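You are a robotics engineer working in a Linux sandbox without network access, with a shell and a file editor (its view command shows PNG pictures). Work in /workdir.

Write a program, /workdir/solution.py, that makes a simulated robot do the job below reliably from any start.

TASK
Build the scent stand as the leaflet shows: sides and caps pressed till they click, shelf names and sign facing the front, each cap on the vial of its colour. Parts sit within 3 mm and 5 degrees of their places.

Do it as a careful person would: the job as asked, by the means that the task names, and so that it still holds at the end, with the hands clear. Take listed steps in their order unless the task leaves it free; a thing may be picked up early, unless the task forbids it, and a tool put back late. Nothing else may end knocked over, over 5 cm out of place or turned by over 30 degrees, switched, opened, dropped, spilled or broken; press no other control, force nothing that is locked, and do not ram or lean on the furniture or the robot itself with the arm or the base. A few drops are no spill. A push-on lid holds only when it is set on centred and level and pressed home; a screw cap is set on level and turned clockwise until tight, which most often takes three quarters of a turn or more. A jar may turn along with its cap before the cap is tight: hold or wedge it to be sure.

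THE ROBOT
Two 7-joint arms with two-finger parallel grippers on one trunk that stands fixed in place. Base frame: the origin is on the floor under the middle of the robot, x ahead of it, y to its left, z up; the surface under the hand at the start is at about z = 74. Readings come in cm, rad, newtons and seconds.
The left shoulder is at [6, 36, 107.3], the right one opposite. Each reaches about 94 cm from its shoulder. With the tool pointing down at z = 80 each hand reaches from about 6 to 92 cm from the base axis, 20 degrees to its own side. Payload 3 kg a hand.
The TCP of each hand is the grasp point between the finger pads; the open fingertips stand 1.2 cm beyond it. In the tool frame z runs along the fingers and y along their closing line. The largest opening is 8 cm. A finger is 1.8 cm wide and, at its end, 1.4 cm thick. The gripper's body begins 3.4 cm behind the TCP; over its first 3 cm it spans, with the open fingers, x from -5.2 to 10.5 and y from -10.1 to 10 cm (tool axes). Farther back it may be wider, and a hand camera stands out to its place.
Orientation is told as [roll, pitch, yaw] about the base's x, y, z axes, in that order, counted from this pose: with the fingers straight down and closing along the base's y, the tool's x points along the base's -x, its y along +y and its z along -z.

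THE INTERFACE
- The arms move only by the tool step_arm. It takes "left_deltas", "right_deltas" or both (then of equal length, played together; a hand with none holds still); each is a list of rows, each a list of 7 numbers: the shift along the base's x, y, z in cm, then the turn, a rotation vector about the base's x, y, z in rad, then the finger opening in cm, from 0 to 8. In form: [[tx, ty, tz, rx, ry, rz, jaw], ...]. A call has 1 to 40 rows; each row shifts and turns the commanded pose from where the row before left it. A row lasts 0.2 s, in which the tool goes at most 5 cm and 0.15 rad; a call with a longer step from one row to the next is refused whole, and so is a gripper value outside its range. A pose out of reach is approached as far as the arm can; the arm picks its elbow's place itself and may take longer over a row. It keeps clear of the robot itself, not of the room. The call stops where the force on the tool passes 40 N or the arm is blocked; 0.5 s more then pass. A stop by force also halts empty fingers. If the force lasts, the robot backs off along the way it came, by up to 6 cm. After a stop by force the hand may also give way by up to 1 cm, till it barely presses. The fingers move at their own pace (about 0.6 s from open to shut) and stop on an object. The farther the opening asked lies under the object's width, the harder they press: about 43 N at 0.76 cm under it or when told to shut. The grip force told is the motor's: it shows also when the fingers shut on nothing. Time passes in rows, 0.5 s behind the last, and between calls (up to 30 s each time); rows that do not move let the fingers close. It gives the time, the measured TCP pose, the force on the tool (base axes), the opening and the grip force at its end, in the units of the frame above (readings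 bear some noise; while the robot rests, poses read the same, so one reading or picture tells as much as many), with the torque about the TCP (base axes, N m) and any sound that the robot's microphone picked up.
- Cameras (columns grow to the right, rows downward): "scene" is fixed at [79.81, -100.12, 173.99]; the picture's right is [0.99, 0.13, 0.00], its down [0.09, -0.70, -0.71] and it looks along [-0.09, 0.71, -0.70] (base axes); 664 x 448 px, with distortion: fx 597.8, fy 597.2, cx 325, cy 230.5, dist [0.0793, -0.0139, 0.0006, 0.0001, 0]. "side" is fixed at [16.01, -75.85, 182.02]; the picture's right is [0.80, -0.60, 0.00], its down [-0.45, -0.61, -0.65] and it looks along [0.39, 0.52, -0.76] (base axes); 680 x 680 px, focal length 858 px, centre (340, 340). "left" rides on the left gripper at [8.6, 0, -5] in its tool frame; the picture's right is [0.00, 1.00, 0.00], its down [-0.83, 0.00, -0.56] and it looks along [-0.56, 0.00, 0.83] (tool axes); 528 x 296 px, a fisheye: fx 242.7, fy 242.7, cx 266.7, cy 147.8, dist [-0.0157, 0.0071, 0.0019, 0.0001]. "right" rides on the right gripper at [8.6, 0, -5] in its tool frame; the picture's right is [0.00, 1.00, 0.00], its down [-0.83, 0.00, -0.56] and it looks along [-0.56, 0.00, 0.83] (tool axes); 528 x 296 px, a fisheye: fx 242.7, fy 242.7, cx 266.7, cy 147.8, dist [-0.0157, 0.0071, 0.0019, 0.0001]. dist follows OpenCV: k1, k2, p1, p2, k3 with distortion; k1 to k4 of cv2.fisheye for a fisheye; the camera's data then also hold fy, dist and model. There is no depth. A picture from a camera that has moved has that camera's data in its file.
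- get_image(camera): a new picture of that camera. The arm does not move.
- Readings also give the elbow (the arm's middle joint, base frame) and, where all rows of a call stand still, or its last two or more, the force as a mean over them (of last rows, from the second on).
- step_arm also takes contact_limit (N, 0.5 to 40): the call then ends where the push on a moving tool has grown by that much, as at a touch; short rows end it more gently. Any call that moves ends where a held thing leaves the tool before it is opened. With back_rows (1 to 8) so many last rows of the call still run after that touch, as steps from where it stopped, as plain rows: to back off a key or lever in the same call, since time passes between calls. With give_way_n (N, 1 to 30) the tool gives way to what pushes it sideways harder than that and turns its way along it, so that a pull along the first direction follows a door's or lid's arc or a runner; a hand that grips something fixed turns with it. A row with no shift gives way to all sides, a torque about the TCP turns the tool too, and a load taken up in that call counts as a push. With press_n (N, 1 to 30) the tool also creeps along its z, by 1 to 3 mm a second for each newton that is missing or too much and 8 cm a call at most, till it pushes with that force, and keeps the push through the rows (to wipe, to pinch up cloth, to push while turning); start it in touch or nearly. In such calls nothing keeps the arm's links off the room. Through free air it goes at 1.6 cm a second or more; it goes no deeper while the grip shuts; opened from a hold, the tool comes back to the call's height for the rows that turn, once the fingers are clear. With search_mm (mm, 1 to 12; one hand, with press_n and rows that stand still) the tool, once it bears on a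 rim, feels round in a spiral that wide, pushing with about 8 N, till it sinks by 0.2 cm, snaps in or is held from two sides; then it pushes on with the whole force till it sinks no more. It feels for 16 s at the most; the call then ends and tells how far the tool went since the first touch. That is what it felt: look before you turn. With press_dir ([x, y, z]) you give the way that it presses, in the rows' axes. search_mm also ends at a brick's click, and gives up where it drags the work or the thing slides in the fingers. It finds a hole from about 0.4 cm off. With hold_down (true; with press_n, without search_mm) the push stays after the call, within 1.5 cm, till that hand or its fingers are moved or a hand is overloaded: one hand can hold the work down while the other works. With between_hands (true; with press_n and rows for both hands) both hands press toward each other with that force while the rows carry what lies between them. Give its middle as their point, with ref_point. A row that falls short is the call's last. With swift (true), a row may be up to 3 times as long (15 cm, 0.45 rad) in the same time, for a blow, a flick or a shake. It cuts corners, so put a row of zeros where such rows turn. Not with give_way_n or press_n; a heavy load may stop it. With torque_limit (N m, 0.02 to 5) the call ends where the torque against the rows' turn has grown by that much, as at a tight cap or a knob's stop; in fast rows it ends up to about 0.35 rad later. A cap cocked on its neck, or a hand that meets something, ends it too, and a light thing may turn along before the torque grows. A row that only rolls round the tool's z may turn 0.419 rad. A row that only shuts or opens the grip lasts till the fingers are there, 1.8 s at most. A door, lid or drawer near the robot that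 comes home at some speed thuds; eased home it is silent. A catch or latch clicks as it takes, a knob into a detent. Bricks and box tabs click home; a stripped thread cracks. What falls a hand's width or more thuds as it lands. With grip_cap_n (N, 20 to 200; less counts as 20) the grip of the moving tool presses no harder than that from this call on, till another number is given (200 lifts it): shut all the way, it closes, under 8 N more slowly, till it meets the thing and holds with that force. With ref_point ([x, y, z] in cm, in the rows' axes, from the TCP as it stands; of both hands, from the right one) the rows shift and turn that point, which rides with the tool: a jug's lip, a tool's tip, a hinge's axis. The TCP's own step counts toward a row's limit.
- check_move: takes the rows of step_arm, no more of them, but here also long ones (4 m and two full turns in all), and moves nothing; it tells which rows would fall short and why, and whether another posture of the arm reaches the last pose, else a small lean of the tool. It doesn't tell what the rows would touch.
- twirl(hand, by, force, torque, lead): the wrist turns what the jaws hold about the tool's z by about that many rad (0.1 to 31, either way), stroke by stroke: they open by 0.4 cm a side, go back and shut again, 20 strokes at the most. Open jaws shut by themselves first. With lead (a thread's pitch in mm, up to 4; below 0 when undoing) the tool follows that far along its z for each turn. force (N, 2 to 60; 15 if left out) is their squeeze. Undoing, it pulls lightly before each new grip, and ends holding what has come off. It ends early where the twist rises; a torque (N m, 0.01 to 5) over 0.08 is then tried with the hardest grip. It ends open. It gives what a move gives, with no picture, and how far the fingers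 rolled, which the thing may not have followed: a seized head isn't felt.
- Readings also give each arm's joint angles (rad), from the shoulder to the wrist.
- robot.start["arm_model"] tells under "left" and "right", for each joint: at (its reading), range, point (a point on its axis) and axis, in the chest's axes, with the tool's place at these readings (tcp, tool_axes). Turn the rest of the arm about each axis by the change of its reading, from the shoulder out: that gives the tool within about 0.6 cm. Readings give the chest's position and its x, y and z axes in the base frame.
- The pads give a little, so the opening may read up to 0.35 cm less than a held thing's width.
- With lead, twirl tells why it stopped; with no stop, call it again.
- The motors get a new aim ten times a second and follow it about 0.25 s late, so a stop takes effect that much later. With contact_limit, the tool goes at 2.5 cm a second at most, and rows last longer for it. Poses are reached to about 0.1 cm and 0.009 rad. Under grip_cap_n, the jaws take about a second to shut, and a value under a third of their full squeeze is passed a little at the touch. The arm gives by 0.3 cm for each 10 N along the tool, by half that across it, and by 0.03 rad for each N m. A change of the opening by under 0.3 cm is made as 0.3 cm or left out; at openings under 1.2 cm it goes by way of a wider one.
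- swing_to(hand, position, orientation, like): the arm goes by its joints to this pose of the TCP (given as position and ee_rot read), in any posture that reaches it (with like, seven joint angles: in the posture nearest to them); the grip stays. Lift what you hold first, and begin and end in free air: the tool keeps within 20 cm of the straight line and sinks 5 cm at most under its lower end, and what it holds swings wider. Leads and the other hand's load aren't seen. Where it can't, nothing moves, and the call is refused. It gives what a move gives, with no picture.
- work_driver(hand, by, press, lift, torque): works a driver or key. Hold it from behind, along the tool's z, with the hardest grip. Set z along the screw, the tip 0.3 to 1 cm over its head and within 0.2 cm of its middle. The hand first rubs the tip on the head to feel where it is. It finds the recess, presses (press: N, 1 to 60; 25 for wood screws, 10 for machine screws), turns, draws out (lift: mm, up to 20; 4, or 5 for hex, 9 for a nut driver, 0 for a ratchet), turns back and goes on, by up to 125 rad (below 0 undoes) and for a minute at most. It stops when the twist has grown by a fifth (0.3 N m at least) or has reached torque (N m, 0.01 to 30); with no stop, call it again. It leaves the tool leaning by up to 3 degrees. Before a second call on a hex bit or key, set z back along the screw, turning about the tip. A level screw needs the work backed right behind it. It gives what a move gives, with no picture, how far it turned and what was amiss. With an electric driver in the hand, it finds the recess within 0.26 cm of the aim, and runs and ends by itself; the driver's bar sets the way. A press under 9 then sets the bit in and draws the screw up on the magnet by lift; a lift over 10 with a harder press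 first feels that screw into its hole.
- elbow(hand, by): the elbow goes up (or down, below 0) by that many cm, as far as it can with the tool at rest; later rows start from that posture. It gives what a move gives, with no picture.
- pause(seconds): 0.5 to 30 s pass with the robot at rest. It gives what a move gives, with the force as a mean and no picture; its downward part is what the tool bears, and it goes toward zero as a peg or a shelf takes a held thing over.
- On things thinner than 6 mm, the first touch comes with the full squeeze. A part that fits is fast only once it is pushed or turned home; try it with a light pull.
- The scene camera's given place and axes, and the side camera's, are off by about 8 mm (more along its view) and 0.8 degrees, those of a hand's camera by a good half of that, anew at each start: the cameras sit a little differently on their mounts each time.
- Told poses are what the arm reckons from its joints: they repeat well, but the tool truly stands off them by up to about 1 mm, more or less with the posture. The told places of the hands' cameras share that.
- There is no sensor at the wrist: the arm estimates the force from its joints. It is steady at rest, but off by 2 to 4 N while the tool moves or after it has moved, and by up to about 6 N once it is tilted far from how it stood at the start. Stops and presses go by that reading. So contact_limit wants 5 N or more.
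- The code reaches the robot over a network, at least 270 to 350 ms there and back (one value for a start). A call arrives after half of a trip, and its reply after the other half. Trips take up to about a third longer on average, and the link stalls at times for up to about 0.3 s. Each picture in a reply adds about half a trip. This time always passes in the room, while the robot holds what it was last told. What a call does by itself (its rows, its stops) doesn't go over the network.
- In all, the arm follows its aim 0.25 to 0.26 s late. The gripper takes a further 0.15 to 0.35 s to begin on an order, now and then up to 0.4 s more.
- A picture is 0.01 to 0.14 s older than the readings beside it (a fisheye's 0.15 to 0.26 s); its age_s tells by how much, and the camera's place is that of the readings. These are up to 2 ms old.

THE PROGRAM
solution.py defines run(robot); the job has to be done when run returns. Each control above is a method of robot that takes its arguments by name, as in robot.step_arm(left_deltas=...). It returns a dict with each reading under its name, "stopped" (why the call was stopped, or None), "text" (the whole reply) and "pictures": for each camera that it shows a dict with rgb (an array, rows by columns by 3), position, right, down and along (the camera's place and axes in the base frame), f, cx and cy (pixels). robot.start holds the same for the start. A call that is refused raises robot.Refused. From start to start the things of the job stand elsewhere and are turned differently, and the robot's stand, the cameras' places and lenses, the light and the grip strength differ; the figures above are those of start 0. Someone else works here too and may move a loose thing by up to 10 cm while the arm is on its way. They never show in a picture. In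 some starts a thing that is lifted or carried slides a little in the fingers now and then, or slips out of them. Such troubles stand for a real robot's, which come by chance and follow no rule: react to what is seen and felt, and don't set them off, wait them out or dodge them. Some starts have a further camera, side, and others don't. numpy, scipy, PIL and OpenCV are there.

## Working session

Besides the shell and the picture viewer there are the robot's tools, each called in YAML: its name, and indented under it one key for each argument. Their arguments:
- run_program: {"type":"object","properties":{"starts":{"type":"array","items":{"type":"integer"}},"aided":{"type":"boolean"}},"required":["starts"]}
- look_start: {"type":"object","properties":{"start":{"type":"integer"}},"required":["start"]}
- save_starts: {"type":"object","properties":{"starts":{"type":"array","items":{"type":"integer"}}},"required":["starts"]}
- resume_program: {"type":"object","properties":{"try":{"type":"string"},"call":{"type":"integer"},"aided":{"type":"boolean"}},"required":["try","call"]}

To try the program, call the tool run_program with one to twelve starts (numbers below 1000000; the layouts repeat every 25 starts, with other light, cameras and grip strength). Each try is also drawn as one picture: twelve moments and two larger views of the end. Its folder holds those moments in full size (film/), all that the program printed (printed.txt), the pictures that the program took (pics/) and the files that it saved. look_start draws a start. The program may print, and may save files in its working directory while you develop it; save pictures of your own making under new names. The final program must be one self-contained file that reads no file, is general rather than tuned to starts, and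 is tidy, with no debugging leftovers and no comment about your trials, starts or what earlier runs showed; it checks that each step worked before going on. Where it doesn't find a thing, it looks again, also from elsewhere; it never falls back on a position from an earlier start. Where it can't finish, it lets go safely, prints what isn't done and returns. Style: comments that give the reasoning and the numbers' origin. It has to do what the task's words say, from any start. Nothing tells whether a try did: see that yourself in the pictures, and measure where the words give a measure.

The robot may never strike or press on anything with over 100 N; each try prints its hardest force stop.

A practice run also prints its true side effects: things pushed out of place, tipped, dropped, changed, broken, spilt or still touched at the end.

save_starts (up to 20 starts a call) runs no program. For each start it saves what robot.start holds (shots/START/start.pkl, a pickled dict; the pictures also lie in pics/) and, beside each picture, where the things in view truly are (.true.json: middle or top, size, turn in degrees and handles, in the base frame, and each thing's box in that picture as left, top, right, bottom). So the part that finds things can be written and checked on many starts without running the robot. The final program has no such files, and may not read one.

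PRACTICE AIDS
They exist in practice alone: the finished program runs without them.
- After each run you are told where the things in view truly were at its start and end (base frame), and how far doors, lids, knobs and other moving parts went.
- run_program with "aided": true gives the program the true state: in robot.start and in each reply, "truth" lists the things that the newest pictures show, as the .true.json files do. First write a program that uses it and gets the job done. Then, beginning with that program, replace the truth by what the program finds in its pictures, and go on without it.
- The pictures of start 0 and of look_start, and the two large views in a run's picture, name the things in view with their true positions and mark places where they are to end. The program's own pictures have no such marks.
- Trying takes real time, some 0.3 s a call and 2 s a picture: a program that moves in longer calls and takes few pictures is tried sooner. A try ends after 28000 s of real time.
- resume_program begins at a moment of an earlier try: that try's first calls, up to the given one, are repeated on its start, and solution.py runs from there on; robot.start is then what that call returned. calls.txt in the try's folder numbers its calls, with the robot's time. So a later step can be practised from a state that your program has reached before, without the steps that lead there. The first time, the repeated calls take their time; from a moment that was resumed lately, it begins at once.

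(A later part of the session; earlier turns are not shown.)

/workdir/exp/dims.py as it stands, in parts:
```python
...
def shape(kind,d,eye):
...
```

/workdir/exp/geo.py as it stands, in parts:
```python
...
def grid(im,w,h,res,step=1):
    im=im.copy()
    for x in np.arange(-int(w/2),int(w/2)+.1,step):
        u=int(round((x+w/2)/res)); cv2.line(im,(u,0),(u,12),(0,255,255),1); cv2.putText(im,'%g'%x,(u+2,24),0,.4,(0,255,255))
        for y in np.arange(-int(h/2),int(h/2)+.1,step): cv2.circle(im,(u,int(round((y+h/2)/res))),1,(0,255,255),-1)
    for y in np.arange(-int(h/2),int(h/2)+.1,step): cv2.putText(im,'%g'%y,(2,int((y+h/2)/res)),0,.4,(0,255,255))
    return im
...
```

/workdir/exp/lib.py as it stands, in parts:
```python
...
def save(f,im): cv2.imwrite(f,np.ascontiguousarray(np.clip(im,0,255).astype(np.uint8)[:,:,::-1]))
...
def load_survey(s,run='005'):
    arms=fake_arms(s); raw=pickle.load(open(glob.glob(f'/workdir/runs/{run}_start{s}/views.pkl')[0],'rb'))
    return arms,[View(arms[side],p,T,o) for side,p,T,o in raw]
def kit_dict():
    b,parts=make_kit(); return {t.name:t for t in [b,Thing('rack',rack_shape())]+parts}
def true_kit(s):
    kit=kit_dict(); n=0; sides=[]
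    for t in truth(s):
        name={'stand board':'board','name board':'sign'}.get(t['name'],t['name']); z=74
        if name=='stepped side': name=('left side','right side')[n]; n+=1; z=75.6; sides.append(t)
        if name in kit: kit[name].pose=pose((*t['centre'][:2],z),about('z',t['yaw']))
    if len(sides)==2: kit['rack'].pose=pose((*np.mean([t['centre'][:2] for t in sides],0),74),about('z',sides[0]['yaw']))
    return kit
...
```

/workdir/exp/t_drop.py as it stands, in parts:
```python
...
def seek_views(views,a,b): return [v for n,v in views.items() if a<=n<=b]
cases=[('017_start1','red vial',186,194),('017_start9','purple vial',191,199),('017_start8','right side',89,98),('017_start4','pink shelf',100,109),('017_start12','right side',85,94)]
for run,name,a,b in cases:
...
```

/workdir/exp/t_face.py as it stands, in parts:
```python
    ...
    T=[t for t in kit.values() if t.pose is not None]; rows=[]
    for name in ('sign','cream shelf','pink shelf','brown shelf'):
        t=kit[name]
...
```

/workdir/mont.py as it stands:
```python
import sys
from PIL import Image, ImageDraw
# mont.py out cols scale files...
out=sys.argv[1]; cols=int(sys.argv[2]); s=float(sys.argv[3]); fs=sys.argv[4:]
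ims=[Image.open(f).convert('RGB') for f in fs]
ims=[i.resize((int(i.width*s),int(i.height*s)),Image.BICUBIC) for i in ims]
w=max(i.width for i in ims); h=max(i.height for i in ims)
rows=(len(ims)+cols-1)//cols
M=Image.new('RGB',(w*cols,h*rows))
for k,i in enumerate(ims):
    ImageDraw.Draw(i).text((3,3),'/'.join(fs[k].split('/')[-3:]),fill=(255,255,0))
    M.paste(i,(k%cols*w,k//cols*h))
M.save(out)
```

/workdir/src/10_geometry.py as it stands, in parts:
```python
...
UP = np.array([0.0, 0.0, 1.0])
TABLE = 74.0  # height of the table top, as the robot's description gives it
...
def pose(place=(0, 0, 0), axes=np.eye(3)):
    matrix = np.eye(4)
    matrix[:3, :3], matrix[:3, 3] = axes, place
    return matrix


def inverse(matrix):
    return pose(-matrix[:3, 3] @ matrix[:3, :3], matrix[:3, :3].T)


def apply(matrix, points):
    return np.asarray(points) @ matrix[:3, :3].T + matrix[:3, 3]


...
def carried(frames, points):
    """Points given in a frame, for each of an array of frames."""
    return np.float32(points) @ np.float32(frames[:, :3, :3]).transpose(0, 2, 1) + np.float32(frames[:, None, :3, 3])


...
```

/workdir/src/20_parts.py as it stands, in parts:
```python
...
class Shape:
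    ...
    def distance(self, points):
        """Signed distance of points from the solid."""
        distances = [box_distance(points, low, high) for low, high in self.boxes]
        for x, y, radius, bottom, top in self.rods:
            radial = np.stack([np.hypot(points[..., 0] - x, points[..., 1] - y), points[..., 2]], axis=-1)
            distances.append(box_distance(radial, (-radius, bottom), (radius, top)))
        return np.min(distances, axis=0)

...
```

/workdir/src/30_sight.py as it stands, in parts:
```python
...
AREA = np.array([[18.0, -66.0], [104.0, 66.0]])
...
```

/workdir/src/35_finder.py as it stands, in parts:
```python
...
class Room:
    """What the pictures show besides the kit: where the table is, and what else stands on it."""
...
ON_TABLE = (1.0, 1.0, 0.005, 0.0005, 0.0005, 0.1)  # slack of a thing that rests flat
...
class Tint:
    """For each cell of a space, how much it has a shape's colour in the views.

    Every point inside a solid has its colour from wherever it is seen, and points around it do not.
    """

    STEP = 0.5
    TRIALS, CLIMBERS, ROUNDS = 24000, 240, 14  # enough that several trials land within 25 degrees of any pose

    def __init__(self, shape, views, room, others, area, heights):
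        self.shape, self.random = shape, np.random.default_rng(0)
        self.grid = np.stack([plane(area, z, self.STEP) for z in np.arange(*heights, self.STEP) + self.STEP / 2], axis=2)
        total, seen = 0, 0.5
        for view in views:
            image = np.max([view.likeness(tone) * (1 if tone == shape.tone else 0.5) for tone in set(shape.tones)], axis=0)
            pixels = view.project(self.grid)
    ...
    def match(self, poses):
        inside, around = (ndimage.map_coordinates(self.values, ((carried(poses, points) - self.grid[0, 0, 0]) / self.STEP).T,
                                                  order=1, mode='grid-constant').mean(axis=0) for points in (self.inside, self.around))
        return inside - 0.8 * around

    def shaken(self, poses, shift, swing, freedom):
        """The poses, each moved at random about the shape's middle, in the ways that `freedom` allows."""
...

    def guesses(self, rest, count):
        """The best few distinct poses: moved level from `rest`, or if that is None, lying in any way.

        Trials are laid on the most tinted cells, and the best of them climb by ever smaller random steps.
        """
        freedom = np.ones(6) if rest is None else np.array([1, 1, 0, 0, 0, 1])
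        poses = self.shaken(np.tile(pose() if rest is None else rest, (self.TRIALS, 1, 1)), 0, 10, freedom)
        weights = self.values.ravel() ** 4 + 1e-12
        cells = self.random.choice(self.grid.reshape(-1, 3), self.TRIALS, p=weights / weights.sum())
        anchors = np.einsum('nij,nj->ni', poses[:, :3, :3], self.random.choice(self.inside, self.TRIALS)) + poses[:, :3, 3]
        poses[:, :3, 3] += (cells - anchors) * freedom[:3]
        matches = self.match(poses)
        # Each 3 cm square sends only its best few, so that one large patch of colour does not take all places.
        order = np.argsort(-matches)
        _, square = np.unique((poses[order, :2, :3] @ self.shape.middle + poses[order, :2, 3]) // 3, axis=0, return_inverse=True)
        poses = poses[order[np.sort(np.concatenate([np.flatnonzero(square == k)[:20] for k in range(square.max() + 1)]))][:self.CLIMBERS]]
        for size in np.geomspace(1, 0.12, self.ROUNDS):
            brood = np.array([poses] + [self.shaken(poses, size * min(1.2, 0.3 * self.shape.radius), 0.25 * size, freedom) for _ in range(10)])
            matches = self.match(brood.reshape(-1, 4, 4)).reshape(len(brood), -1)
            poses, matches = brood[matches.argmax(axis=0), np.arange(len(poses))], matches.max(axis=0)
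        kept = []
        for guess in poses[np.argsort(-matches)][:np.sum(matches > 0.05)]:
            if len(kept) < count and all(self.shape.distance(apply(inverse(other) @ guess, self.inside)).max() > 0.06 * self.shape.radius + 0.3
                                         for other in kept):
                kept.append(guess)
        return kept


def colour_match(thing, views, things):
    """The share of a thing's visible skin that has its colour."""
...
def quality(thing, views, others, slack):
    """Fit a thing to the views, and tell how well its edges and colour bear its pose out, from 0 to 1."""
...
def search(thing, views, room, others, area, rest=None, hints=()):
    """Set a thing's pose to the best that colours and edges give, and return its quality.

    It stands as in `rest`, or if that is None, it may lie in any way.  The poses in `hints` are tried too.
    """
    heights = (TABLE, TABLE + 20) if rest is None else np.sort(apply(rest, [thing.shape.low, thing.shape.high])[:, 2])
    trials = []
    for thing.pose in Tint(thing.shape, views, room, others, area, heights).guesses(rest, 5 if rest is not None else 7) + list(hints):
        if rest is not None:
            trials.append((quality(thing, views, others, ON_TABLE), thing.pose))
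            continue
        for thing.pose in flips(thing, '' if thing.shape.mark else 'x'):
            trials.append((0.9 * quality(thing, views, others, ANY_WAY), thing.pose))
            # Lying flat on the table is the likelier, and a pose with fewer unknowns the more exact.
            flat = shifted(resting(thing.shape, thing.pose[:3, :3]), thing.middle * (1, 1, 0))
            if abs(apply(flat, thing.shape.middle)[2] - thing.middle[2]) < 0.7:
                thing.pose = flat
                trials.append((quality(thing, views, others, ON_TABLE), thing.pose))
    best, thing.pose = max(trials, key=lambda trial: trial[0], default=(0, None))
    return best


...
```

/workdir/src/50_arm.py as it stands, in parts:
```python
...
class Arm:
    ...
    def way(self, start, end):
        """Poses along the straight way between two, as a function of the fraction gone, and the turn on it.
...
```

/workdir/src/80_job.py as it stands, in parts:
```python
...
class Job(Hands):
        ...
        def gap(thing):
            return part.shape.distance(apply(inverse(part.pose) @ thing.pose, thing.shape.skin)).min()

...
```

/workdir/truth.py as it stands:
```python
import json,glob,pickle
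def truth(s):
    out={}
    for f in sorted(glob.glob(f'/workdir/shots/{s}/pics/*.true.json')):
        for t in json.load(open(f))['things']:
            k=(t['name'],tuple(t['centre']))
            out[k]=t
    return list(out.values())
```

```bash
cd /workdir && cat src/70_scene.py
```

```text
# ---------------------------------------------------------------------------
# Keeping track of the scene
# ---------------------------------------------------------------------------

def area_around(point, reach):
    return np.clip(point[:2] + [[-reach], [reach]], *AREA)


class Scene:
    """The things on the table, and the moves that the arms make to look at them."""

    PARK = (28, 58, 112)  # beside the trunk, high above the table, clear of the other arm
    # Camera place, heading and lean for the left hand; the right hand's are their mirror images.
    # Together they see all of AREA from above, and its middle from four sides.
    SURVEY = (((50, 22, 118), 0, -22), ((40, 2, 104), 10, 8), ((64, -6, 106), 75, -8),
              ((62, 42, 108), -70, -2), ((80, 12, 112), -165, -12))
    # Qualities of a pose: worth a nearer look; better than any wrong thing gets; as good as a plain view gives.
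    LIKELY, FOUND, SURE = 0.15, 0.3, 0.55
    NEAR_SLACK = (0.4, 0.4, 0.08, 0.002, 0.002, 0.03)  # told tool heights are off by up to 0.1 cm
    NEAR_REACHES = (12, 7, 4, 3)

    def __init__(self, robot):
        self.link = Link(robot)
        self.arms = [Arm(self.link, side) for side in ('right', 'left')]
        self.board, self.parts = make_kit()
        self.rack = Thing('rack', rack_shape())
        self.room = self.planner = None

    def things(self, *without):
        return [thing for thing in [self.board, self.rack] + self.parts if thing.pose is not None and thing not in without]

    @property
    def stand(self):
        return [thing for thing in self.things() if thing.mounted]

    @property
    def loads(self):
        return [arm.load for arm in self.arms]

    def other(self, arm):
        return self.arms[arm is self.arms[0]]

    def move(self, arm, *waypoints, **options):
        """Move the tool and what it holds; any stop on the way is trouble."""
        stopped = arm.go(*waypoints, **options)
        arm.take_bearings()
        if arm.load:
            arm.load.pose = arm.aim @ arm.hold
            arm.check_load()
        if stopped:
            raise Trouble(f'the {arm.side} arm {stopped}')

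    def fly(self, arm, goal):
        """Go over everything to `goal`, or to as near above it as is clear."""
        load = apply(arm.hold, arm.load.shape.skin) if arm.load else np.zeros((0, 3))
        if self.planner:
            waypoints = self.planner.route(arm, goal, self.things(*self.loads), load)
        else:  # nothing is known of the table yet: keep well above it
            waypoints = [shifted(arm.aim, max(0, 106 - arm.aim[2, 3]) * UP), goal]
        self.move(arm, *waypoints, pace=0.7 if arm.load else 1)

    def parking(self, arm):
        return pose(np.multiply(self.PARK, (1, arm.sign, 1)), tool_axes(0))

    def park(self, arm):
        if np.linalg.norm(arm.aim[:3, 3] - self.parking(arm)[:3, 3]) > 1:
            self.fly(arm, self.parking(arm))

    def travel(self, arm, goal):
        """Fly, once the other arm has made way."""
        self.park(self.other(arm))
        self.fly(arm, goal)

    def look(self, arm):
        picture = self.link.robot.get_image(camera=arm.side)['pictures'][arm.side]
        return View(arm, picture, arm.pose, arm.reading('opening'))

    def look_from(self, arm, tool):
        arm.jaw = 8.0
        self.travel(arm, tool)
        return self.look(arm)

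    def look_at(self, points, distances, count, arms=None, normal=None, unlike=()):
        """Up to `count` views of some points, from different sides."""
        views, arms = [], [arm for arm in arms or self.arms if not arm.load]
        for _ in range(count):
            viewpoint = self.planner.viewpoint(points, self.things(), arms, distances, normal, [*unlike, *views])
            views += [self.look_from(*viewpoint)] if viewpoint else []
        return views

    def overview(self):
        """Views of the whole table."""
        return [self.look_from(arm, arm.looking(np.multiply(eye, (1, arm.sign, 1)), heading * arm.sign, lean))
                for arm in self.arms if not arm.load for eye, heading, lean in self.SURVEY]

    def find(self, thing, views, area=AREA, rest=None, hints=(), least=FOUND):
        """Search the views for a thing and give the quality of the find; a thing that is not found has no pose."""
        found = search(thing, views, self.room, self.things(thing), area, rest, hints)
        if found < least:
            thing.pose = None
        return found * (found >= least)

    def survey(self):
        """Find the whole kit, and learn how the hand cameras sit on their mounts."""
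        views, upright = self.overview(), pose(TABLE * UP)
        self.room = Room(views)
        # The large flat parts come first: the cameras' first correction rests on them.
        for thing in [self.board] + [part for part in self.parts if part.kind == 'shelf']:
            self.find(thing, views, rest=upright)
        self.calibrate(views)
        # The sides stand in a rack, and are found more surely together with it.
        loaded = Thing('rack', rack_shape(loaded=True))
        if self.find(loaded, views, rest=upright):
            self.rack.pose = loaded.pose
            # The side next to the board is taken first, so that it is out of the way of the other.
            places = [loaded.pose @ pose((x, 0, RACK_HEIGHT)) for x in (-RACK_SLOT_X, RACK_SLOT_X)]
            for side, place in zip(self.parts, sorted(places, key=lambda place: place[1, 3])):
                side.pose = place
        for part in self.parts:
            if part.pose is None:
                self.find(part, views, rest=upright)
        self.calibrate(views)
        self.room.carve(views, self.things())
        self.planner = Planner(self.arms, self.room)
        for thing in [self.board] + self.parts:
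            if thing.pose is None:
                self.seek(thing, views)
        # Near views from all sides tell a camera's offset from that of the things it sees.
        near = [view for arm in self.arms for view in self.look_at(self.board.middle[None] + UP, (20, 24), 3, [arm])]
        self.calibrate(views + near)
        for thing in self.things():
            if thing.shape.mark and not thing.round:
                self.tell_faces(thing, views + near, 'z')
        self.calibrate(views + near)
        self.room.carve(near, self.things())

    def calibrate(self, views):
        bodies = [Body([thing], ON_TABLE) for thing in self.things()]
        fit(views, bodies, self.things(), (8, 6, 4, 3, 2.5), calibrate=True)

    def tell_faces(self, thing, views, axes):
        """Most parts have the same outline when turned over about one of `axes`: their marks tell the true way."""
        ways, more = [thing.at(way) for way in flips(thing, axes)], []
        normal, ink, blank, _ = thing.shape.mark
        for attempt in range(5):
            evidence = np.array([mark_evidence(way, views + more, self.things()) for way in ways])
            order = np.argsort(-evidence, kind='stable')
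            if evidence[order[0]] - evidence[order[1]] > 1.5 or attempt == 4:
                break
            way = ways[order[attempt % 2]]
            more += self.look_at(apply(way.pose, np.vstack([ink, blank])[::5]), (20, 25, 31), 1,
                                 normal=way.pose[:3, :3] @ normal, unlike=more[:-1])
        thing.pose = ways[order[0]].pose

    def seek(self, thing, views, last=None):
        """Find a thing, however it lies: in these views around its `last` pose, else in new ones of the whole table."""
        hints = [] if last is None else [last] + [thing.home] * bool(thing.bearers)
        for everywhere in (False, True):
            views = views + self.overview() if everywhere else views
            area = AREA if everywhere or last is None else area_around(apply(last, thing.shape.middle), 22)
            found = self.find(thing, views, area, hints=hints, least=self.LIKELY)
            if 0 < found < self.SURE or found and everywhere:
                distances = np.array([20, 26]) + thing.shape.radius
                views = views + self.look_at(apply(thing.pose, thing.shape.skin[::9]), distances, 3)
                found = self.find(thing, views[-5:], area_around(thing.middle, thing.shape.radius + 4), hints=[thing.pose])
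            if found:
                if thing.shape.mark:
                    self.tell_faces(thing, views, 'xyz')
                return
        raise Trouble(f'the {thing.name} is not to be found')

    def refit(self, things, views):
        """Let the views correct where things that move as one stand; tell whether they are there at all."""
        body, before = Body(things, self.NEAR_SLACK), [thing.pose for thing in things]
        fit(views, [body], self.things(), self.NEAR_REACHES)
        # What is there meets two thirds of its edges or more, what is not meets a fifth by chance.
        there = body.support > 0.5 and body.weakest > 0.3
        for thing, old in zip(things, before):
            thing.pose = thing.pose if there else old
        return there

    def follow_stand(self, views):
        """Correct where the stand is.  If it was moved, its uppermost plank shows where to; it does not turn round."""
        if self.refit(self.stand, views):
            return
        top = [thing for thing in self.stand if thing.kind in ('board', 'shelf')][-1]
        found = top.at(None)
        if search(found, views, self.room, self.things(*self.stand), area_around(top.middle, 25), top.pose) > self.LIKELY:
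            motion = max((way @ inverse(top.pose) for way in flips(found, 'z')), key=lambda motion: motion[0, 0])
            for thing in self.stand:
                thing.pose = motion @ thing.pose
        if not self.refit(self.stand, views):
            raise Trouble('the stand is not to be found')

    def review(self, centre, lost=()):
        """Look at a place from four sides, check all that should be there, and seek what is not, or is `lost`."""
        last = {thing: thing.pose for thing in lost}
        for thing in last:
            thing.pose = None
        views = self.look_at(np.r_[centre[:2], TABLE + 3] + lattice((-8, -8, 0), (8, 8, 0), 4), (32, 38), 4)
        near = [thing for thing in self.things(*self.loads) if np.linalg.norm((thing.middle - centre)[:2]) < 22]
        if self.board in near:
            self.follow_stand(views)
        for thing in near:
            twin = thing.at(thing.pose)
            if thing is self.board or thing.clicks and thing.mounted or shown_share(thing, views, self.things()) < 0.1:
                continue
            if quality(twin, views, self.things(thing), ANY_WAY) < self.FOUND or twin.gap_to(thing.pose) > 0.5:
                last[thing], thing.pose, thing.mounted = thing.pose, None, False
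        for thing, old in last.items():
            if thing is self.rack:  # only an obstacle, so it is not worth a longer search
                self.find(thing, views, area_around(old[:3, 3], 22), old)
            else:
                self.seek(thing, views, old)
        self.room.carve(views, self.things())
```

```bash
cd /workdir && cat src/80_job.py
```

```text
# ---------------------------------------------------------------------------
# Handling the parts
# ---------------------------------------------------------------------------

class Hands(Scene):
    """Taking, setting down and mounting one part; each step checks itself and raises Trouble if it failed."""

    HOVER = 6.0  # a part is looked at from at least this far above its grip
    TOUCH = 7.0  # N; the arm's force estimate is off by up to 4 N while it moves
    PRESS = 30   # N; the most that the robot's own press gives
    SEATED = 0.5  # cm; a part that is not home lies at least twice this off it, on a peg or a rim

    def __init__(self, robot):
        super().__init__(robot)
        self.subject = None  # the part that is being handled

    def hover_over(self, thing, arm, grip, tool):
        """Bring the fingers over a thing, look at it, and give `tool` corrected by what is seen."""
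        self.subject, believed, arm.jaw = thing, thing.pose, grip.opening
        self.travel(arm, shifted(tool, self.HOVER * UP))
        if not self.refit([thing], [self.look(arm)]):
            raise Trouble(f'the {thing.name} is not where it was')
        thing.pose[2, 3] = (thing.pose[2, 3] + believed[2, 3]) / 2  # one view from above tells heights poorly
        return thing.pose @ inverse(believed) @ tool

    def descend(self, arm, tool, to):
        """Move level till over a tool pose, then down to `to` cm above it."""
        self.move(arm, shifted(tool, max(to, arm.aim[2, 3] - tool[2, 3]) * UP), shifted(tool, to * UP), pace=0.3)

    def take(self, thing, plan):
        arm, tool = plan.arm, self.hover_over(thing, plan.arm, plan.grip, plan.pick)
        near = shifted(tool, 2.5 * unit(UP - tool[2, 1] * tool[:3, 1]))  # the last bit goes along the pads
        self.descend(arm, near, self.HOVER - 2.5)
        self.move(arm, near, tool, pace=0.3, contact_limit=self.TOUCH)
        self.shut(arm, thing, plan.grip, tool)
        self.move(arm, shifted(arm.aim, 2.5 * UP), pace=0.25)

    def shut(self, arm, thing, grip, tool):
        # Shut at full speed, a finger would strike the part; steps of 0.45 cm make the touch gentle.
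        opening = arm.set_jaw(*(grip.width + np.array([0.9, 0.45, 0])), 0)
        if not -0.7 < opening - grip.width < 0.4:  # the pads give
            arm.set_jaw(max(grip.opening, opening))
            raise Trouble(f'the fingers missed the {thing.name}')
        off = (inverse(arm.pose) @ tool)[:3, 3] * (1, 0, 1)  # along y the fingers have centred it
        arm.load, arm.hold, arm.grip = thing, pose(off) @ inverse(tool) @ thing.pose, grip

    def let_go(self, arm):
        arm.load = None
        arm.set_jaw(arm.grip.opening)
        self.rise(arm)

    def rise(self, arm):
        arm.relax()
        self.move(arm, shifted(arm.aim, self.HOVER * UP), pace=0.3)

    def see_load(self, arm):
        """Correct the pose in which an arm holds its load; give the view, and whether the load was recognised."""
        view = self.look(arm)
        arm.load.pose = view.tool @ arm.hold
        arm.load.pose, support = held_pose(arm.load, view, self.things())
        arm.hold = inverse(view.tool) @ arm.load.pose
        return view, support > 0.33

    def aimed(self, arm, goal):
        """The tool pose that brings what the arm holds to `goal`; a round thing keeps its spin."""
        if arm.load.round:
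            goal = goal @ pose(axes=about('z', heading_of((inverse(goal) @ arm.aim @ arm.hold)[:3, 0])))
        return goal @ inverse(arm.hold)

    def set_down(self, plan):
        arm, thing = plan.arm, plan.arm.load
        self.travel(arm, shifted(plan.place, 3 * UP))
        self.see_load(arm)
        tool = self.aimed(arm, plan.goal)
        self.descend(arm, tool, 3)
        arm.go(shifted(tool, -0.3 * UP), pace=0.3, contact_limit=self.TOUCH)
        thing.pose = tool @ arm.hold
        self.let_go(arm)
        if not self.refit([thing], [self.look(arm)]):
            raise Trouble(f'the {thing.name} did not stay where it was set down')

    def put_away(self, arm):
        """Set down what an arm holds: upright if the grip allows that, else as it hangs from the fingers."""
        thing, others = arm.load, self.things(arm.load)
        for axes, others_then in ((np.eye(3), others), (FINGERS_DOWN @ arm.hold[:3, :3], None)):
            plan = self.planner.staging(thing, others, *self.planner.holding(arm), axes, others_then)
            if plan:
                return self.set_down(plan)
        raise Trouble(f'there is no room to set the {thing.name} down')

    def hand_over(self, plan):
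        """Pass a part to the other hand, which stands it upright."""
        giver, taker, thing = plan.arm, self.other(plan.arm), plan.arm.load
        self.travel(giver, plan.place)
        self.see_load(giver)
        tool, taker.jaw = thing.pose @ plan.second.tool, plan.second.opening
        way = taker.way_out(tool)
        self.fly(taker, way[-1])
        try:
            self.move(taker, way[0], backed(tool, 4), pace=0.5)
            self.move(taker, tool, pace=0.3, contact_limit=self.TOUCH)
            self.shut(taker, thing, plan.second, tool)
            giver.load = None
            giver.set_jaw(plan.grip.opening)
        finally:  # whichever hand is empty has to leave the way it came
            empty = giver if taker.load else taker
            self.move(empty, backed(empty.aim, 4), *empty.way_out(empty.aim)[[0, -1]], pace=0.4)
        self.put_away(taker)

    def line_up(self, arm):
        """Bring what an arm holds just above its home, by sight; give the tool pose that has it home."""
        part = arm.load
        for _ in range(3):
            view, recognised = self.see_load(arm)
            if not recognised:
                raise Trouble(f'the {part.name} has shifted in the fingers')
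            if not self.refit(self.stand, [view]):
                raise Trouble('the stand is not where it was')
            if part.round:  # a vial has 0.1 cm of play in its pocket, a shelf a little less on its pegs
                fit([view], [Body(part.bearers, (0.08, 0.08, 0.03, 0.002, 0.002, 0.005))], self.things(), (4, 3))
            tool = self.aimed(arm, part.home)
            error = np.linalg.norm((tool - arm.aim)[:2, 3]) + 10 * np.linalg.norm(turn_between(arm.aim, tool))
            self.descend(arm, tool, part.depth + 1.5)
            if error < 0.5:  # a larger correction is worth a look of its own
                break
        return tool

    def insert(self, plan):
        arm, part, clicks = plan.arm, plan.arm.load, self.link.clicks
        self.travel(arm, shifted(plan.place, (part.depth + 2) * UP))
        tool = self.line_up(arm)

        def short():
            part.pose = arm.pose @ arm.hold
            arm.check_load()
            return arm.pose[2, 3] - tool[2, 3]

        # While it presses, the tool gives way sideways: else the tight fits jam.
        arm.go(shifted(tool, -0.1 * UP), pace=0.3, contact_limit=self.TOUCH)
        arm.press(8, 6, give_way_n=2)
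        if short() > 0.6 * part.depth:  # it bears on the rim
            arm.press(10, 6, search_mm=4)
        if not -0.8 < short() < 0.6 * part.depth:
            raise Trouble(f'the {part.name} did not go in')
        if part.clicks and self.link.clicks == clicks:
            arm.press(self.PRESS, 12, give_way_n=2)
        part.pose = part.home
        self.let_go(arm)
        view, seen = self.look(arm), part.at(part.home)
        self.refit(self.stand + [part], [view])
        body = Body([seen], np.repeat([0.3, 0.03], 3))
        fit([view], [body], self.things(part) + [seen], (8, 4, 3))
        if part.clicks and self.link.clicks > clicks:
            part.mounted = True
        elif body.support < 0.5 or seen.gap_to(part.home) > self.SEATED:
            raise Trouble(f'the {part.name} does not sit in its place')
        else:
            part.mounted = not part.clicks

    def push_home(self, part):
        """Push a part that sits in its place with the fingertips till it clicks."""
        pushes, clicks = pushes_for(part), self.link.clicks
        stances = self.planner.stances(part, self.things(part), pushes)
        plan = self.planner.join(pushes, stances, stances, part.home)
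        if not plan:
            raise Trouble(f'no hand can get at the {part.name} to press it')
        arm, tool = plan.arm, self.hover_over(part, plan.arm, plan.grip, plan.pick)
        self.descend(arm, tool, 3)
        arm.go(shifted(tool, -0.1 * UP), pace=0.3, contact_limit=self.TOUCH)
        arm.press(self.PRESS, 10, give_way_n=2)
        for _ in range(6):  # 0.1 cm more adds about 3 N, till the robot's own limit of 40 N stops it
            if self.link.clicks > clicks or arm.step([[0, 0, -0.1, 0, 0, 0, 0]])['stopped']:
                break
        arm.relax()
        self.rise(arm)
        part.pushes += 1
        # What has borne the hardest push twice can only have clicked before, unheard among other noises.
        if self.link.clicks > clicks or part.pushes >= 2:
            part.pose, part.mounted = part.home, True


# ---------------------------------------------------------------------------
# The job
# ---------------------------------------------------------------------------

class Job(Hands):
    ATTEMPTS = 5  # at one step
    STEPS = 7     # for one part: it may have to be cleared of others, stood up, brought nearer, mounted and pushed
    FAIR = 0.35   # a plan that scores less is worth looking for a detour

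    @property
    def undone(self):
        return [part for part in self.parts if not part.mounted]

    def make_room(self, part):
        """Set a part aside if the growing stand would put it out of the gripper's reach."""
        earlier = self.parts[:self.parts.index(part)]
        others, then = self.things(part), self.things(part, *earlier) + [thing.at(thing.home) for thing in earlier]
        now, later = (self.planner.picks(part, things) for things in (others, then))
        if later[1].scores.max(initial=0) < min(0.5, now[1].scores.max(initial=0)):
            plan = self.planner.staging(part, others, *now, others_then=then)
            if plan:
                self.take(part, plan)
                self.set_down(plan)

    def best_plan(self, part):
        """A plan that takes a part home; or else one that stands it where such a plan is to be had."""
        others = self.things(part)
        plan = self.planner.homeward(part, others)(part.pose) if part.upright else None
        if plan and plan.score > self.FAIR:
            return plan, self.insert
        picks = self.planner.picks(part, others)
        detour = self.planner.staging(part, others, *picks, others_then=others)
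        if plan and not (detour and detour.score > plan.score + 0.15):
            return plan, self.insert
        passing = None if detour and (part.upright or detour.score > 0.5) else self.planner.hand_over(part, *picks)
        if passing and not (detour and detour.score > passing.score):
            return passing, self.hand_over
        return detour, self.set_down

    def clear_around(self, part):
        """No hand can do anything with a part where it lies: move it, or a loose neighbour, into the open."""
        def gap(thing):
            return part.shape.distance(apply(inverse(part.pose) @ thing.pose, thing.shape.skin)).min()

        for thing in sorted((thing for thing in self.undone if gap(thing) < 10), key=gap):
            others = self.things(thing)
            plan = self.planner.staging(thing, others, *self.planner.picks(thing, others), thing.pose[:3, :3])
            if plan:
                self.take(thing, plan)
                return self.set_down(plan)
        raise Trouble(f'no hand can get at the {part.name}')

    def advance(self):
        """Bring the first part that is not mounted one step nearer to it."""
        part = self.subject = self.undone[0]
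        if part.gap_to(part.home) < self.SEATED * (1 + part.clicks):
            if part.clicks:
                return self.push_home(part)
            part.pose, part.mounted = part.home, True
            return None
        (plan, finish), fallen = self.best_plan(part), not part.upright
        if not plan:
            return self.clear_around(part)
        self.take(part, plan)
        finish(plan)
        if fallen:  # it may have lain on the mark that tells its faces apart
            self.review(part.middle, [part])
        return None

    def clear_hands(self):
        for arm in self.arms:
            try:
                arm.relax()
                self.park(arm)
            except Trouble:  # the wrist may have wound itself up: rows can't undo that, a swing in free air can
                arm.go(shifted(arm.aim, 15 * UP), pace=0.4)
            arm.swing(self.parking(arm), arm.usual_joints)

    def recover(self):
        """After trouble: get the hands clear, see anew where things are, and set down what is still held."""
        if not self.planner:
            return self.clear_hands()
        self.planner.shunned += [arm.aim for arm in self.arms]
        subject = self.subject or self.board
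        centre = self.board.middle if subject.pose is None else subject.middle
        self.clear_hands()
        self.review(centre, [thing for thing in self.undone if thing.pose is None or thing is subject and thing not in self.loads])
        for arm in self.arms:
            if arm.load:
                self.put_away(arm)
        return None

    def persist(self, step, *arguments):
        """Do a step, and after trouble set things right and do it again."""
        for attempt in range(self.ATTEMPTS):
            try:
                if attempt:
                    self.recover()
                return step(*arguments)
            except Trouble:
                if attempt == self.ATTEMPTS - 1:
                    raise
        return None

    def prepare(self):
        self.persist(self.survey)
        for part in self.parts:
            self.persist(self.make_room, part)

    def build(self):
        """Mount the parts in the leaflet's order, then look the stand over; what is amiss is mounted again."""
        steps = Counter()
        while self.undone:
            part = self.undone[0]
            steps[part] += 1
            if steps[part] > self.STEPS:
                raise Trouble(f'the {part.name} would not go to its place')
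            self.persist(self.advance)
            if not self.undone:
                self.subject = None
                self.persist(self.review, self.board.middle)

    def leave(self):
        """End with nothing in the hands and both away from the table."""
        for arm in self.arms:
            with suppress(Trouble):
                if arm.load:
                    self.put_away(arm)
            with suppress(Trouble):
                if arm.load:  # no better place was found than straight below
                    arm.go(shifted(arm.aim, (TABLE - arm.aim[2, 3]) * UP), pace=0.3, contact_limit=self.TOUCH)
                    self.let_go(arm)
        with suppress(Trouble):
            self.clear_hands()


def run(robot):
    job = Job(robot)
    try:
        job.prepare()
        job.build()
    except Trouble as trouble:
        print(f'Not finished: {trouble}.  Not in place: {", ".join(part.name for part in job.undone) or "nothing known"}.')
    finally:
        job.leave()
```

```bash
cd /workdir && ls exp runs shots | head -120 && cat exp/lib.py exp/t_survey.py lg.sh exp/runs.py
```

```text
exp:
base0.py
dims.py
fit0.pkl
fitted.pkl
geo.py
lib.py
lint.py
ortho.py
runs.py
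src_017
survey.py
t_col.py
t_drop.py
t_face.py
t_find.py
t_fit.py
t_held.py
t_mark.py
t_plan.py
t_plan2.py
t_plan3.py
t_prof.py
t_stat.py
t_survey.py
t_tab.py
trace.py

runs:
003_start0
004_start0
005_start0
005_start1
005_start10
005_start11
005_start2
005_start3
005_start4
005_start5
005_start6
005_start7
005_start8
005_start9
006_start0
007_start0
008_start0
009_start0
010_start0
011_start0
012_start0
013_start0
013_start10
013_start6
014_start0
014_start6
015_start0
015_start6
016_start6
017_start1
017_start10
017_start11
017_start12
017_start13
017_start2
017_start3
017_start4
017_start5
017_start7
017_start8
017_start9
018_start12

shots:
0
1
10
11
12
13
14
15
16
17
18
19
2
20
21
22
23
24
3
4
5
6
7
8
9
"""scratch: loads the src files as one namespace"""
import glob, pickle, sys, time
sys.path.insert(0,'/workdir')
for _f in sorted(glob.glob('/workdir/src/*.py')): exec(compile(open(_f).read(),_f,'exec'))
from truth import truth
class FakeRobot:
    class Refused(Exception): pass
    def __init__(s,n): s.start=pickle.load(open(f'/workdir/shots/{n%25}/start.pkl','rb'))
def save(f,im): cv2.imwrite(f,np.ascontiguousarray(np.clip(im,0,255).astype(np.uint8)[:,:,::-1]))
def fake_arms(s):
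    link=Link(FakeRobot(s)); return {k:Arm(link,k) for k in('left','right')}
def load_survey(s,run='005'):
    arms=fake_arms(s); raw=pickle.load(open(glob.glob(f'/workdir/runs/{run}_start{s}/views.pkl')[0],'rb'))
    return arms,[View(arms[side],p,T,o) for side,p,T,o in raw]
def kit_dict():
    b,parts=make_kit(); return {t.name:t for t in [b,Thing('rack',rack_shape())]+parts}
def true_kit(s):
    kit=kit_dict(); n=0; sides=[]
    for t in truth(s):
        name={'stand board':'board','name board':'sign'}.get(t['name'],t['name']); z=74
        if name=='stepped side': name=('left side','right side')[n]; n+=1; z=75.6; sides.append(t)
        if name in kit: kit[name].pose=pose((*t['centre'][:2],z),about('z',t['yaw']))
    if len(sides)==2: kit['rack'].pose=pose((*np.mean([t['centre'][:2] for t in sides],0),74),about('z',sides[0]['yaw']))
    return kit
def overlay(v,things,scale=2):
    im=cv2.resize(v.rgb*(0.6+0.4*v.usable[...,None]).astype(np.float32),None,fx=scale,fy=scale,interpolation=cv2.INTER_CUBIC)
    P,N,I=v.edge_samples(things)
    if len(P):
        off,w=v.edge_offsets(P,N,2.5)
        for u,o,ww in zip((v.project(P)+.5)*scale-.5,off,w): cv2.circle(im,(int(round(u[0])),int(round(u[1]))),int(scale>1.7),(0,255,0) if abs(o)<1 and ww>.1 else (255,0,255),-1)
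    return im
from exp.lib import *
for s in map(int,sys.argv[1:]):
    t0=time.time(); arms,views=load_survey(s); S=Scene.__new__(Scene); S.arms=list(arms.values()); S.board,S.parts=make_kit(); S.rack=Thing('rack',rack_shape()); S.planner=None
    S.overview=lambda: views; Q={}
    _f=S.find
    def f(t,*a,**k): r=_f(t,*a,**k); Q[t.name]=r; return r
    S.find=f
    class Stop(Exception): pass
    def stop(*a,**k): raise Stop
    S.seek=S.look_at=stop
    try: S.survey()
    except Stop: pass
    K=true_kit(s); E={t.name:np.linalg.norm((t.middle-K[t.name].middle)[:2]) for t in S.things() if K[t.name].pose is not None and t.kind!='side'}
    print(s,'minq %s %.2f'%min(Q.items(),key=lambda x:x[1]),'maxerr %s %.2f'%max(E.items(),key=lambda x:x[1]),'missing',[t.name for t in S.parts if t.pose is None],'%.0fs'%(time.time()-t0),flush=True)
#!/bin/sh
# lg.sh run [from-call [to-call]]: compact log
awk -v a=${2:-0} -v b=${3:-99999} '/^ *[0-9.]+ c[0-9]+/{n=substr($2,2)+0; if(n>=a&&n<=b) print}' runs/$1/log.txt | sed -E "s/^ *[0-9.]+ //; s/ +/ /g; s/'//g; s/\{contact_limit: 7.0\}/CL/; s/stopped in row [0-9]+ \([a-z]+ hand\): F changed by as much as was asked/TOUCH/; s/press_n: /P/; s/give_way_n: /gw/; s/-0\.0+([] ])/0\1/g; s/([[ ])0\.0+([] ])/\10\2/g; s/([[ \/s-])0\./\1./g; s/\{hand: [a-z]+\}/relax/" | cut -c1-${W:-170}
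from exp.lib import *
import json,os
from PIL import Image
def load_run(run):
    """views of a traced run by call number; view.L has the beliefs at that look"""
    s=int(run.split('start')[1]); D=pickle.load(open(f'/workdir/runs/{run}/looks.pkl','rb')); views={}
    ck=sorted(glob.glob(f'/workdir/runs/{run}/ck*.pkl'))
    class R: Refused=Exception; start=pickle.load(open(ck[0],'rb'))['start'] if ck else FakeRobot(s).start
    link=Link(R); arms={k:Arm(link,k) for k in('left','right')}
    files=sorted((f for f in glob.glob(f'/workdir/runs/{run}/pics/*.png') if not os.path.basename(f).startswith('000')),key=lambda f:int(os.path.basename(f).split('_')[0]))
    files=files[len(files)-len(D['looks']):]
    for (n,L),f in zip(D['looks'].items(),files):
        j=json.load(open(f[:-4]+'.json')); j['rgb']=np.array(Image.open(f).convert('RGB')); a=arms[L['side']]; assert L['side'] in f
        a.mount=inverse(a.told_mount)@L['mount']; v=View(a,j,L['tool'],L['opening']); v.L=L; v.number=n; views[n]=v
    return arms,views,D
def kit_at(v):
    kit=kit_dict()
    for k,p in v.L['poses'].items(): kit[k].pose=p.copy(); kit[k].mounted=k in v.L['mounted']
    if v.L['load']: kit[v.L['load']].pose=v.tool@v.L['hold']
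    return kit,[t for t in kit.values() if t.pose is not None]
```

```bash
cd /workdir && sed -n '/^def guesses/,/^def colour_match/p' exp/src_017/35_finder.py; sed -n '/^def search/,/^def mark_ev/p' exp/src_017/35_finder.py
```

```text
def guesses(shape, rest, views, room, others, area, count):
    """Poses at which a shape best matches its colour in the views; `rest` says which way up it lies.

    Every point inside a solid has its colour from wherever it is seen, and points around it do not.
    So level slices through the views are compared with slices through the shape.
    """
    step = 0.5
    skin = apply(rest, shape.skin)
    middle = (skin.min(axis=0) + skin.max(axis=0)) / 2 * (1, 1, 0)
    reach = step * np.ceil((np.linalg.norm((skin - middle)[:, :2], axis=1).max() + 2) / step)
    upright_and_round = not shape.boxes and abs(rest[2, 2]) > 0.9
    yaws = [0] if upright_and_round else np.arange(0, 180 if shape.mark else 360, 6)
    placings = [pose(axes=about('z', yaw)) @ shifted(rest, -middle) for yaw in yaws]
    bottom, top = max(TABLE, skin[:, 2].min()), skin[:, 2].max()
    layers = int(np.clip(np.ceil((top - bottom) / 2), 1, 4))
    images = [np.max([view.likeness(tone) * (1 if tone == shape.tone else 0.5) for tone in set(shape.tones)], axis=0)
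              for view in views]
    masks = [view.usable > view.covered([other for other in others if other.shape.tone == shape.tone]) for view in views]
    scores = 0
    for z in bottom + (top - bottom) * (np.arange(layers) + 0.6) / layers:
        grid, total, seen = plane(area, z, step), 0, 0.5
        for view, image, mask in zip(views, images, masks):
            pixels = view.project(grid)
            usable = view.at(mask, pixels)
            total, seen = total + usable * view.at(image, pixels), seen + usable
        patch, matches = plane(np.array([[-reach] * 2, [reach] * 2]), z, step), []
        for placing in placings:
            distance = shape.distance(apply(inverse(placing), patch))
            inside, around = distance < 0.15, (distance > 0.6) & (distance < 2)
            kernel = inside / max(inside.sum(), 1) - 0.8 * around / max(around.sum(), 1)
            matches.append(cv2.filter2D(np.float32(total / seen), -1, kernel, borderType=cv2.BORDER_CONSTANT))
        scores = scores + np.array(matches) / layers
    scores *= room.over_table(grid)
    peaks = np.argwhere((scores > 0.08) & (scores == ndimage.maximum_filter(scores, (9, 7, 7), mode='wrap')))
    peaks = peaks[np.argsort(-scores[tuple(peaks.T)])[:count]]
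    return [shifted(placings[k], grid[i, j] * (1, 1, 0)) for k, i, j in peaks]


def colour_match(thing, views, things):
def search(thing, views, room, others, rests, area=AREA, slack=ON_TABLE, count=5):
    """Set a thing's pose to the best that colours and edges give; return how good it is, from 0 to 1."""
    best, things = (0, None), others + [thing]
    for rest in rests:
        for thing.pose in guesses(thing.shape, rest, views, room, others, area, count):
            body = Body([thing], slack)
            fit(views, [body], things, (8, 5, 3))
            if not overlap(thing, others):
                quality = body.support * np.sqrt(colour_match(thing, views, things))
                best = max(best, (quality, thing.pose), key=lambda pair: pair[0])
    quality, thing.pose = best
    return quality


def mark_evidence(thing, views, things):
```

```bash
cd /workdir && cat > exp/t_cream.py <<'E'
from exp.lib import *
for s in map(int,sys.argv[1:]):
    arms,views=load_survey(s); room=Room(views); K=true_kit(s); kit=kit_dict(); up=pose(TABLE*UP); others=[]
    for n in ['board','brown shelf','pink shelf']:
        search(kit[n],views,room,others,AREA,up); others.append(kit[n])
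    t=kit['cream shelf']; T=Tint(t.shape,views,room,others,AREA,(74,75.8))
    print(s,'true',K['cream shelf'].middle, 'match %.2f'%T.match(K['cream shelf'].pose[None])[0])
    for g in T.guesses(up,8):
        t.pose=g; m=T.match(g[None])[0]; p0=t.middle; q=quality(t,views,others,ON_TABLE); print('  ',p0.round(1),'m %.2f q %.2f'%(m,q))
    t.pose=K['cream shelf'].pose; print('  true q %.2f'%quality(t,views,others,ON_TABLE), colour_match(t,views,others+[t]))
    im=np.repeat((T.values[:,:,2]*255).astype(np.uint8)[::-1,::-1,None],3,2); save(f'v/cream{s}.png',cv2.resize(im,None,fx=3,fy=3))
E
python -m exp.t_cream 3 4; python mont.py v/m.png 2 1 v/cream3.png v/cream4.png
```

```text
3 true [74.9 12.9 74.9] match 0.45
   [ 92.6 -17.5  74.9] m 0.53 q 0.30
   [ 93.4 -18.9  74.9] m 0.52 q 0.25
   [ 92.1 -19.3  74.9] m 0.52 q 0.18
   [ 92.2 -18.7  74.9] m 0.52 q 0.21
   [ 93.3 -14.4  74.9] m 0.52 q 0.33
   [ 88.8 -15.9  74.9] m 0.50 q 0.00
   [ 88.7 -18.8  74.9] m 0.50 q 0.00
   [ 88.8 -12.9  74.9] m 0.49 q 0.00
  true q 0.60 0.4265388893036096
4 true [67.7 24.6 74.9] match 0.62
   [ 37.6 -63.8  74.9] m 0.67 q 0.07
   [ 36.5 -63.8  74.9] m 0.67 q 0.05
   [ 39.1 -63.7  74.9] m 0.65 q 0.08
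   [68.2 24.8 74.9] m 0.63 q 0.41
   [ 40.8 -63.7  74.9] m 0.61 q 0.08
   [72.4 24.5 74.9] m 0.53 q 0.33
   [63.4 25.1 74.9] m 0.50 q 0.33
   [84.5  6.5 74.9] m 0.49 q 0.33
  true q 0.49 0.6326832923555842
```

View /workdir/v/m.png

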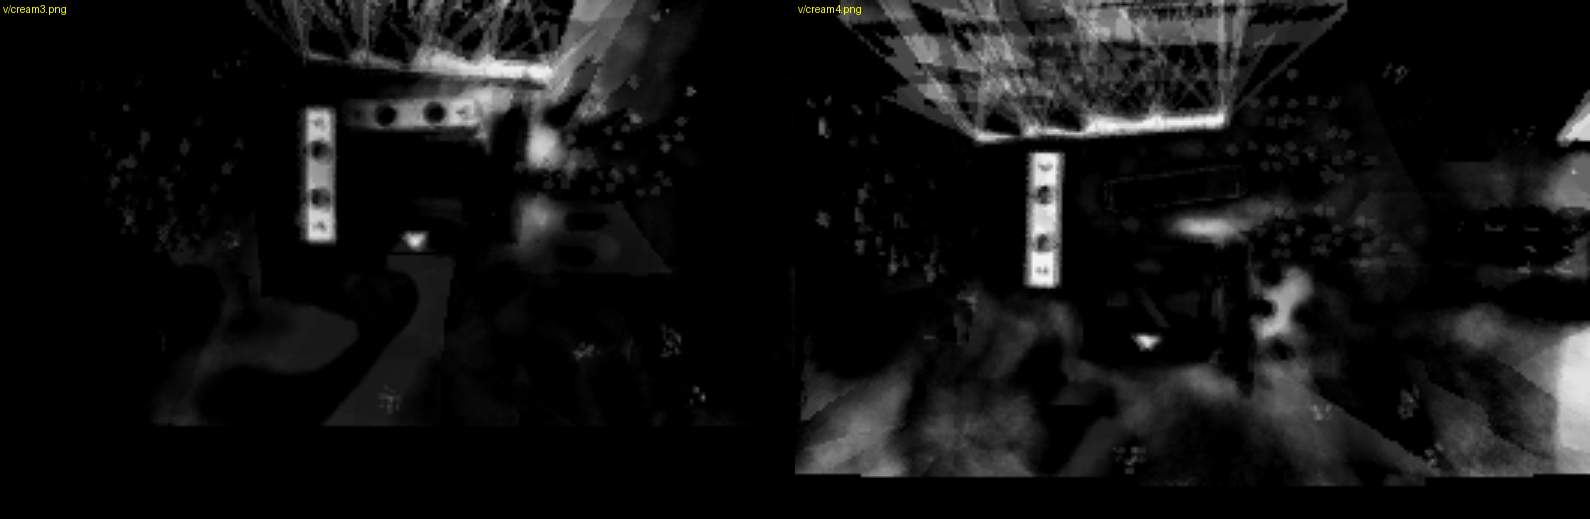

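```bash
cd /workdir && python - <<'E'
import re
f='src/35_finder.py'; s=open(f).read()
a=s.index("    def guesses(self, rest, count):"); b=s.index("def colour_match")
new='''    def trials(self, rest, freedom):
        """Random poses that each have a point of the shape on a tinted cell."""
        poses = self.shaken(np.tile(rest, (self.TRIALS, 1, 1)), 0, 10, freedom)
        weights = self.values.ravel() ** 4 + 1e-12
        cells = self.random.choice(self.grid.reshape(-1, 3), self.TRIALS, p=weights / weights.sum())
        anchors = np.einsum('nij,nj->ni', poses[:, :3, :3], self.random.choice(self.inside, self.TRIALS))
        poses[:, :3, 3] += (cells - anchors - poses[:, :3, 3]) * freedom[:3]
        return poses

    def guesses(self, rest):
        """The best few distinct poses: moved level from `rest`, or if that is None, lying in any way.

        The best trials climb by ever smaller random steps.  Each neighbourhood has only so many climbers and
        guesses, so that one large patch of colour, like the white leaflet, does not take all places.
        """
        freedom, share = (np.ones(6), 5) if rest is None else (np.array([1, 1, 0, 0, 0, 1]), 2)
        poses = self.trials(pose() if rest is None else rest, freedom)
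        poses = poses[np.argsort(-self.match(poses))]
        _, squares = np.unique(carried(poses, [self.shape.middle])[:, 0, :2] // (2 + self.shape.radius / 2),
                               axis=0, return_inverse=True)
        chosen = np.concatenate([np.flatnonzero(squares == square)[:6 * share] for square in np.unique(squares)])
        poses = poses[np.sort(chosen)[:self.CLIMBERS]]
        for size in np.geomspace(1, 0.12, self.ROUNDS):
            shift = size * min(1.2, 0.3 * self.shape.radius)
            brood = np.array([poses] + [self.shaken(poses, shift, 0.25 * size, freedom) for _ in range(10)])
            matches = self.match(brood.reshape(-1, 4, 4)).reshape(len(brood), -1)
            poses, matches = brood[matches.argmax(axis=0), np.arange(len(poses))], matches.max(axis=0)
        kept = []
        for guess in poses[np.argsort(-matches)][:np.sum(matches > max(0.05, 0.3 * matches.max()))]:
            gaps = [self.shape.distance(apply(inverse(other) @ guess, self.inside)) for other in kept]
            if (len(kept) < self.GUESSES and sum(gap.min() < 0 for gap in gaps) < share
                    and all(gap.max() > 0.06 * self.shape.radius + 0.3 for gap in gaps)):
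                kept.append(guess)
        return kept


'''
s=s[:a]+new+s[b:]
s=s.replace("    TRIALS, CLIMBERS, ROUNDS = 24000, 240, 14  # enough that several trials land within 25 degrees of any pose",
"    TRIALS = 24000  # enough that several land within 25 degrees of any pose\n    CLIMBERS, ROUNDS, GUESSES = 300, 14, 10")
s=s.replace(".guesses(rest, 5 if rest is not None else 7) + list(hints)",".guesses(rest) + list(hints)")
open(f,'w').write(s)
E
sed -i 's/T.guesses(up,8)/T.guesses(up)/' exp/t_cream.py; (python -m exp.t_cream 3 4 > /tmp/a.txt &  python -m exp.t_survey 0 1 2 > /tmp/b.txt; wait); cat /tmp/a.txt /tmp/b.txt
```

```text
3 true [74.9 12.9 74.9] match 0.47
   [ 92.5 -17.9  74.9] m 0.52 q 0.24
   [ 92.4 -19.3  74.9] m 0.51 q 0.22
   [75.4 13.2 74.9] m 0.47 q 0.55
   [86.  -5.3 74.9] m 0.40 q 0.00
   [78.2 12.8 74.9] m 0.39 q 0.32
   [85.8 -6.7 74.9] m 0.39 q 0.00
   [ 72.8 -23.4  74.9] m 0.33 q 0.16
   [ 77.8 -24.2  74.9] m 0.31 q 0.15
  true q 0.60 0.42653594206292017
4 true [67.7 24.6 74.9] match 0.62
   [ 36.7 -63.8  74.9] m 0.67 q 0.03
   [ 38.4 -63.7  74.9] m 0.65 q 0.07
   [68.2 24.8 74.9] m 0.63 q 0.44
   [69.8 25.1 74.9] m 0.55 q 0.35
   [84.6  6.3 74.9] m 0.49 q 0.33
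   [84.2  7.9 74.9] m 0.48 q 0.31
   [100.6   9.6  74.9] m 0.40 q 0.20
   [100.8  11.4  74.9] m 0.40 q 0.24
   [94.9 39.6 74.9] m 0.36 q 0.16
   [93.7 36.3 74.9] m 0.36 q 0.17
  true q 0.51 0.6266886420029043
0 minq purple vial 0.51 maxerr purple vial 0.12 missing [] 66s
1 minq purple vial 0.50 maxerr blue cap 0.26 missing [] 44s
2 minq red vial 0.56 maxerr blue cap 0.10 missing [] 42s
```

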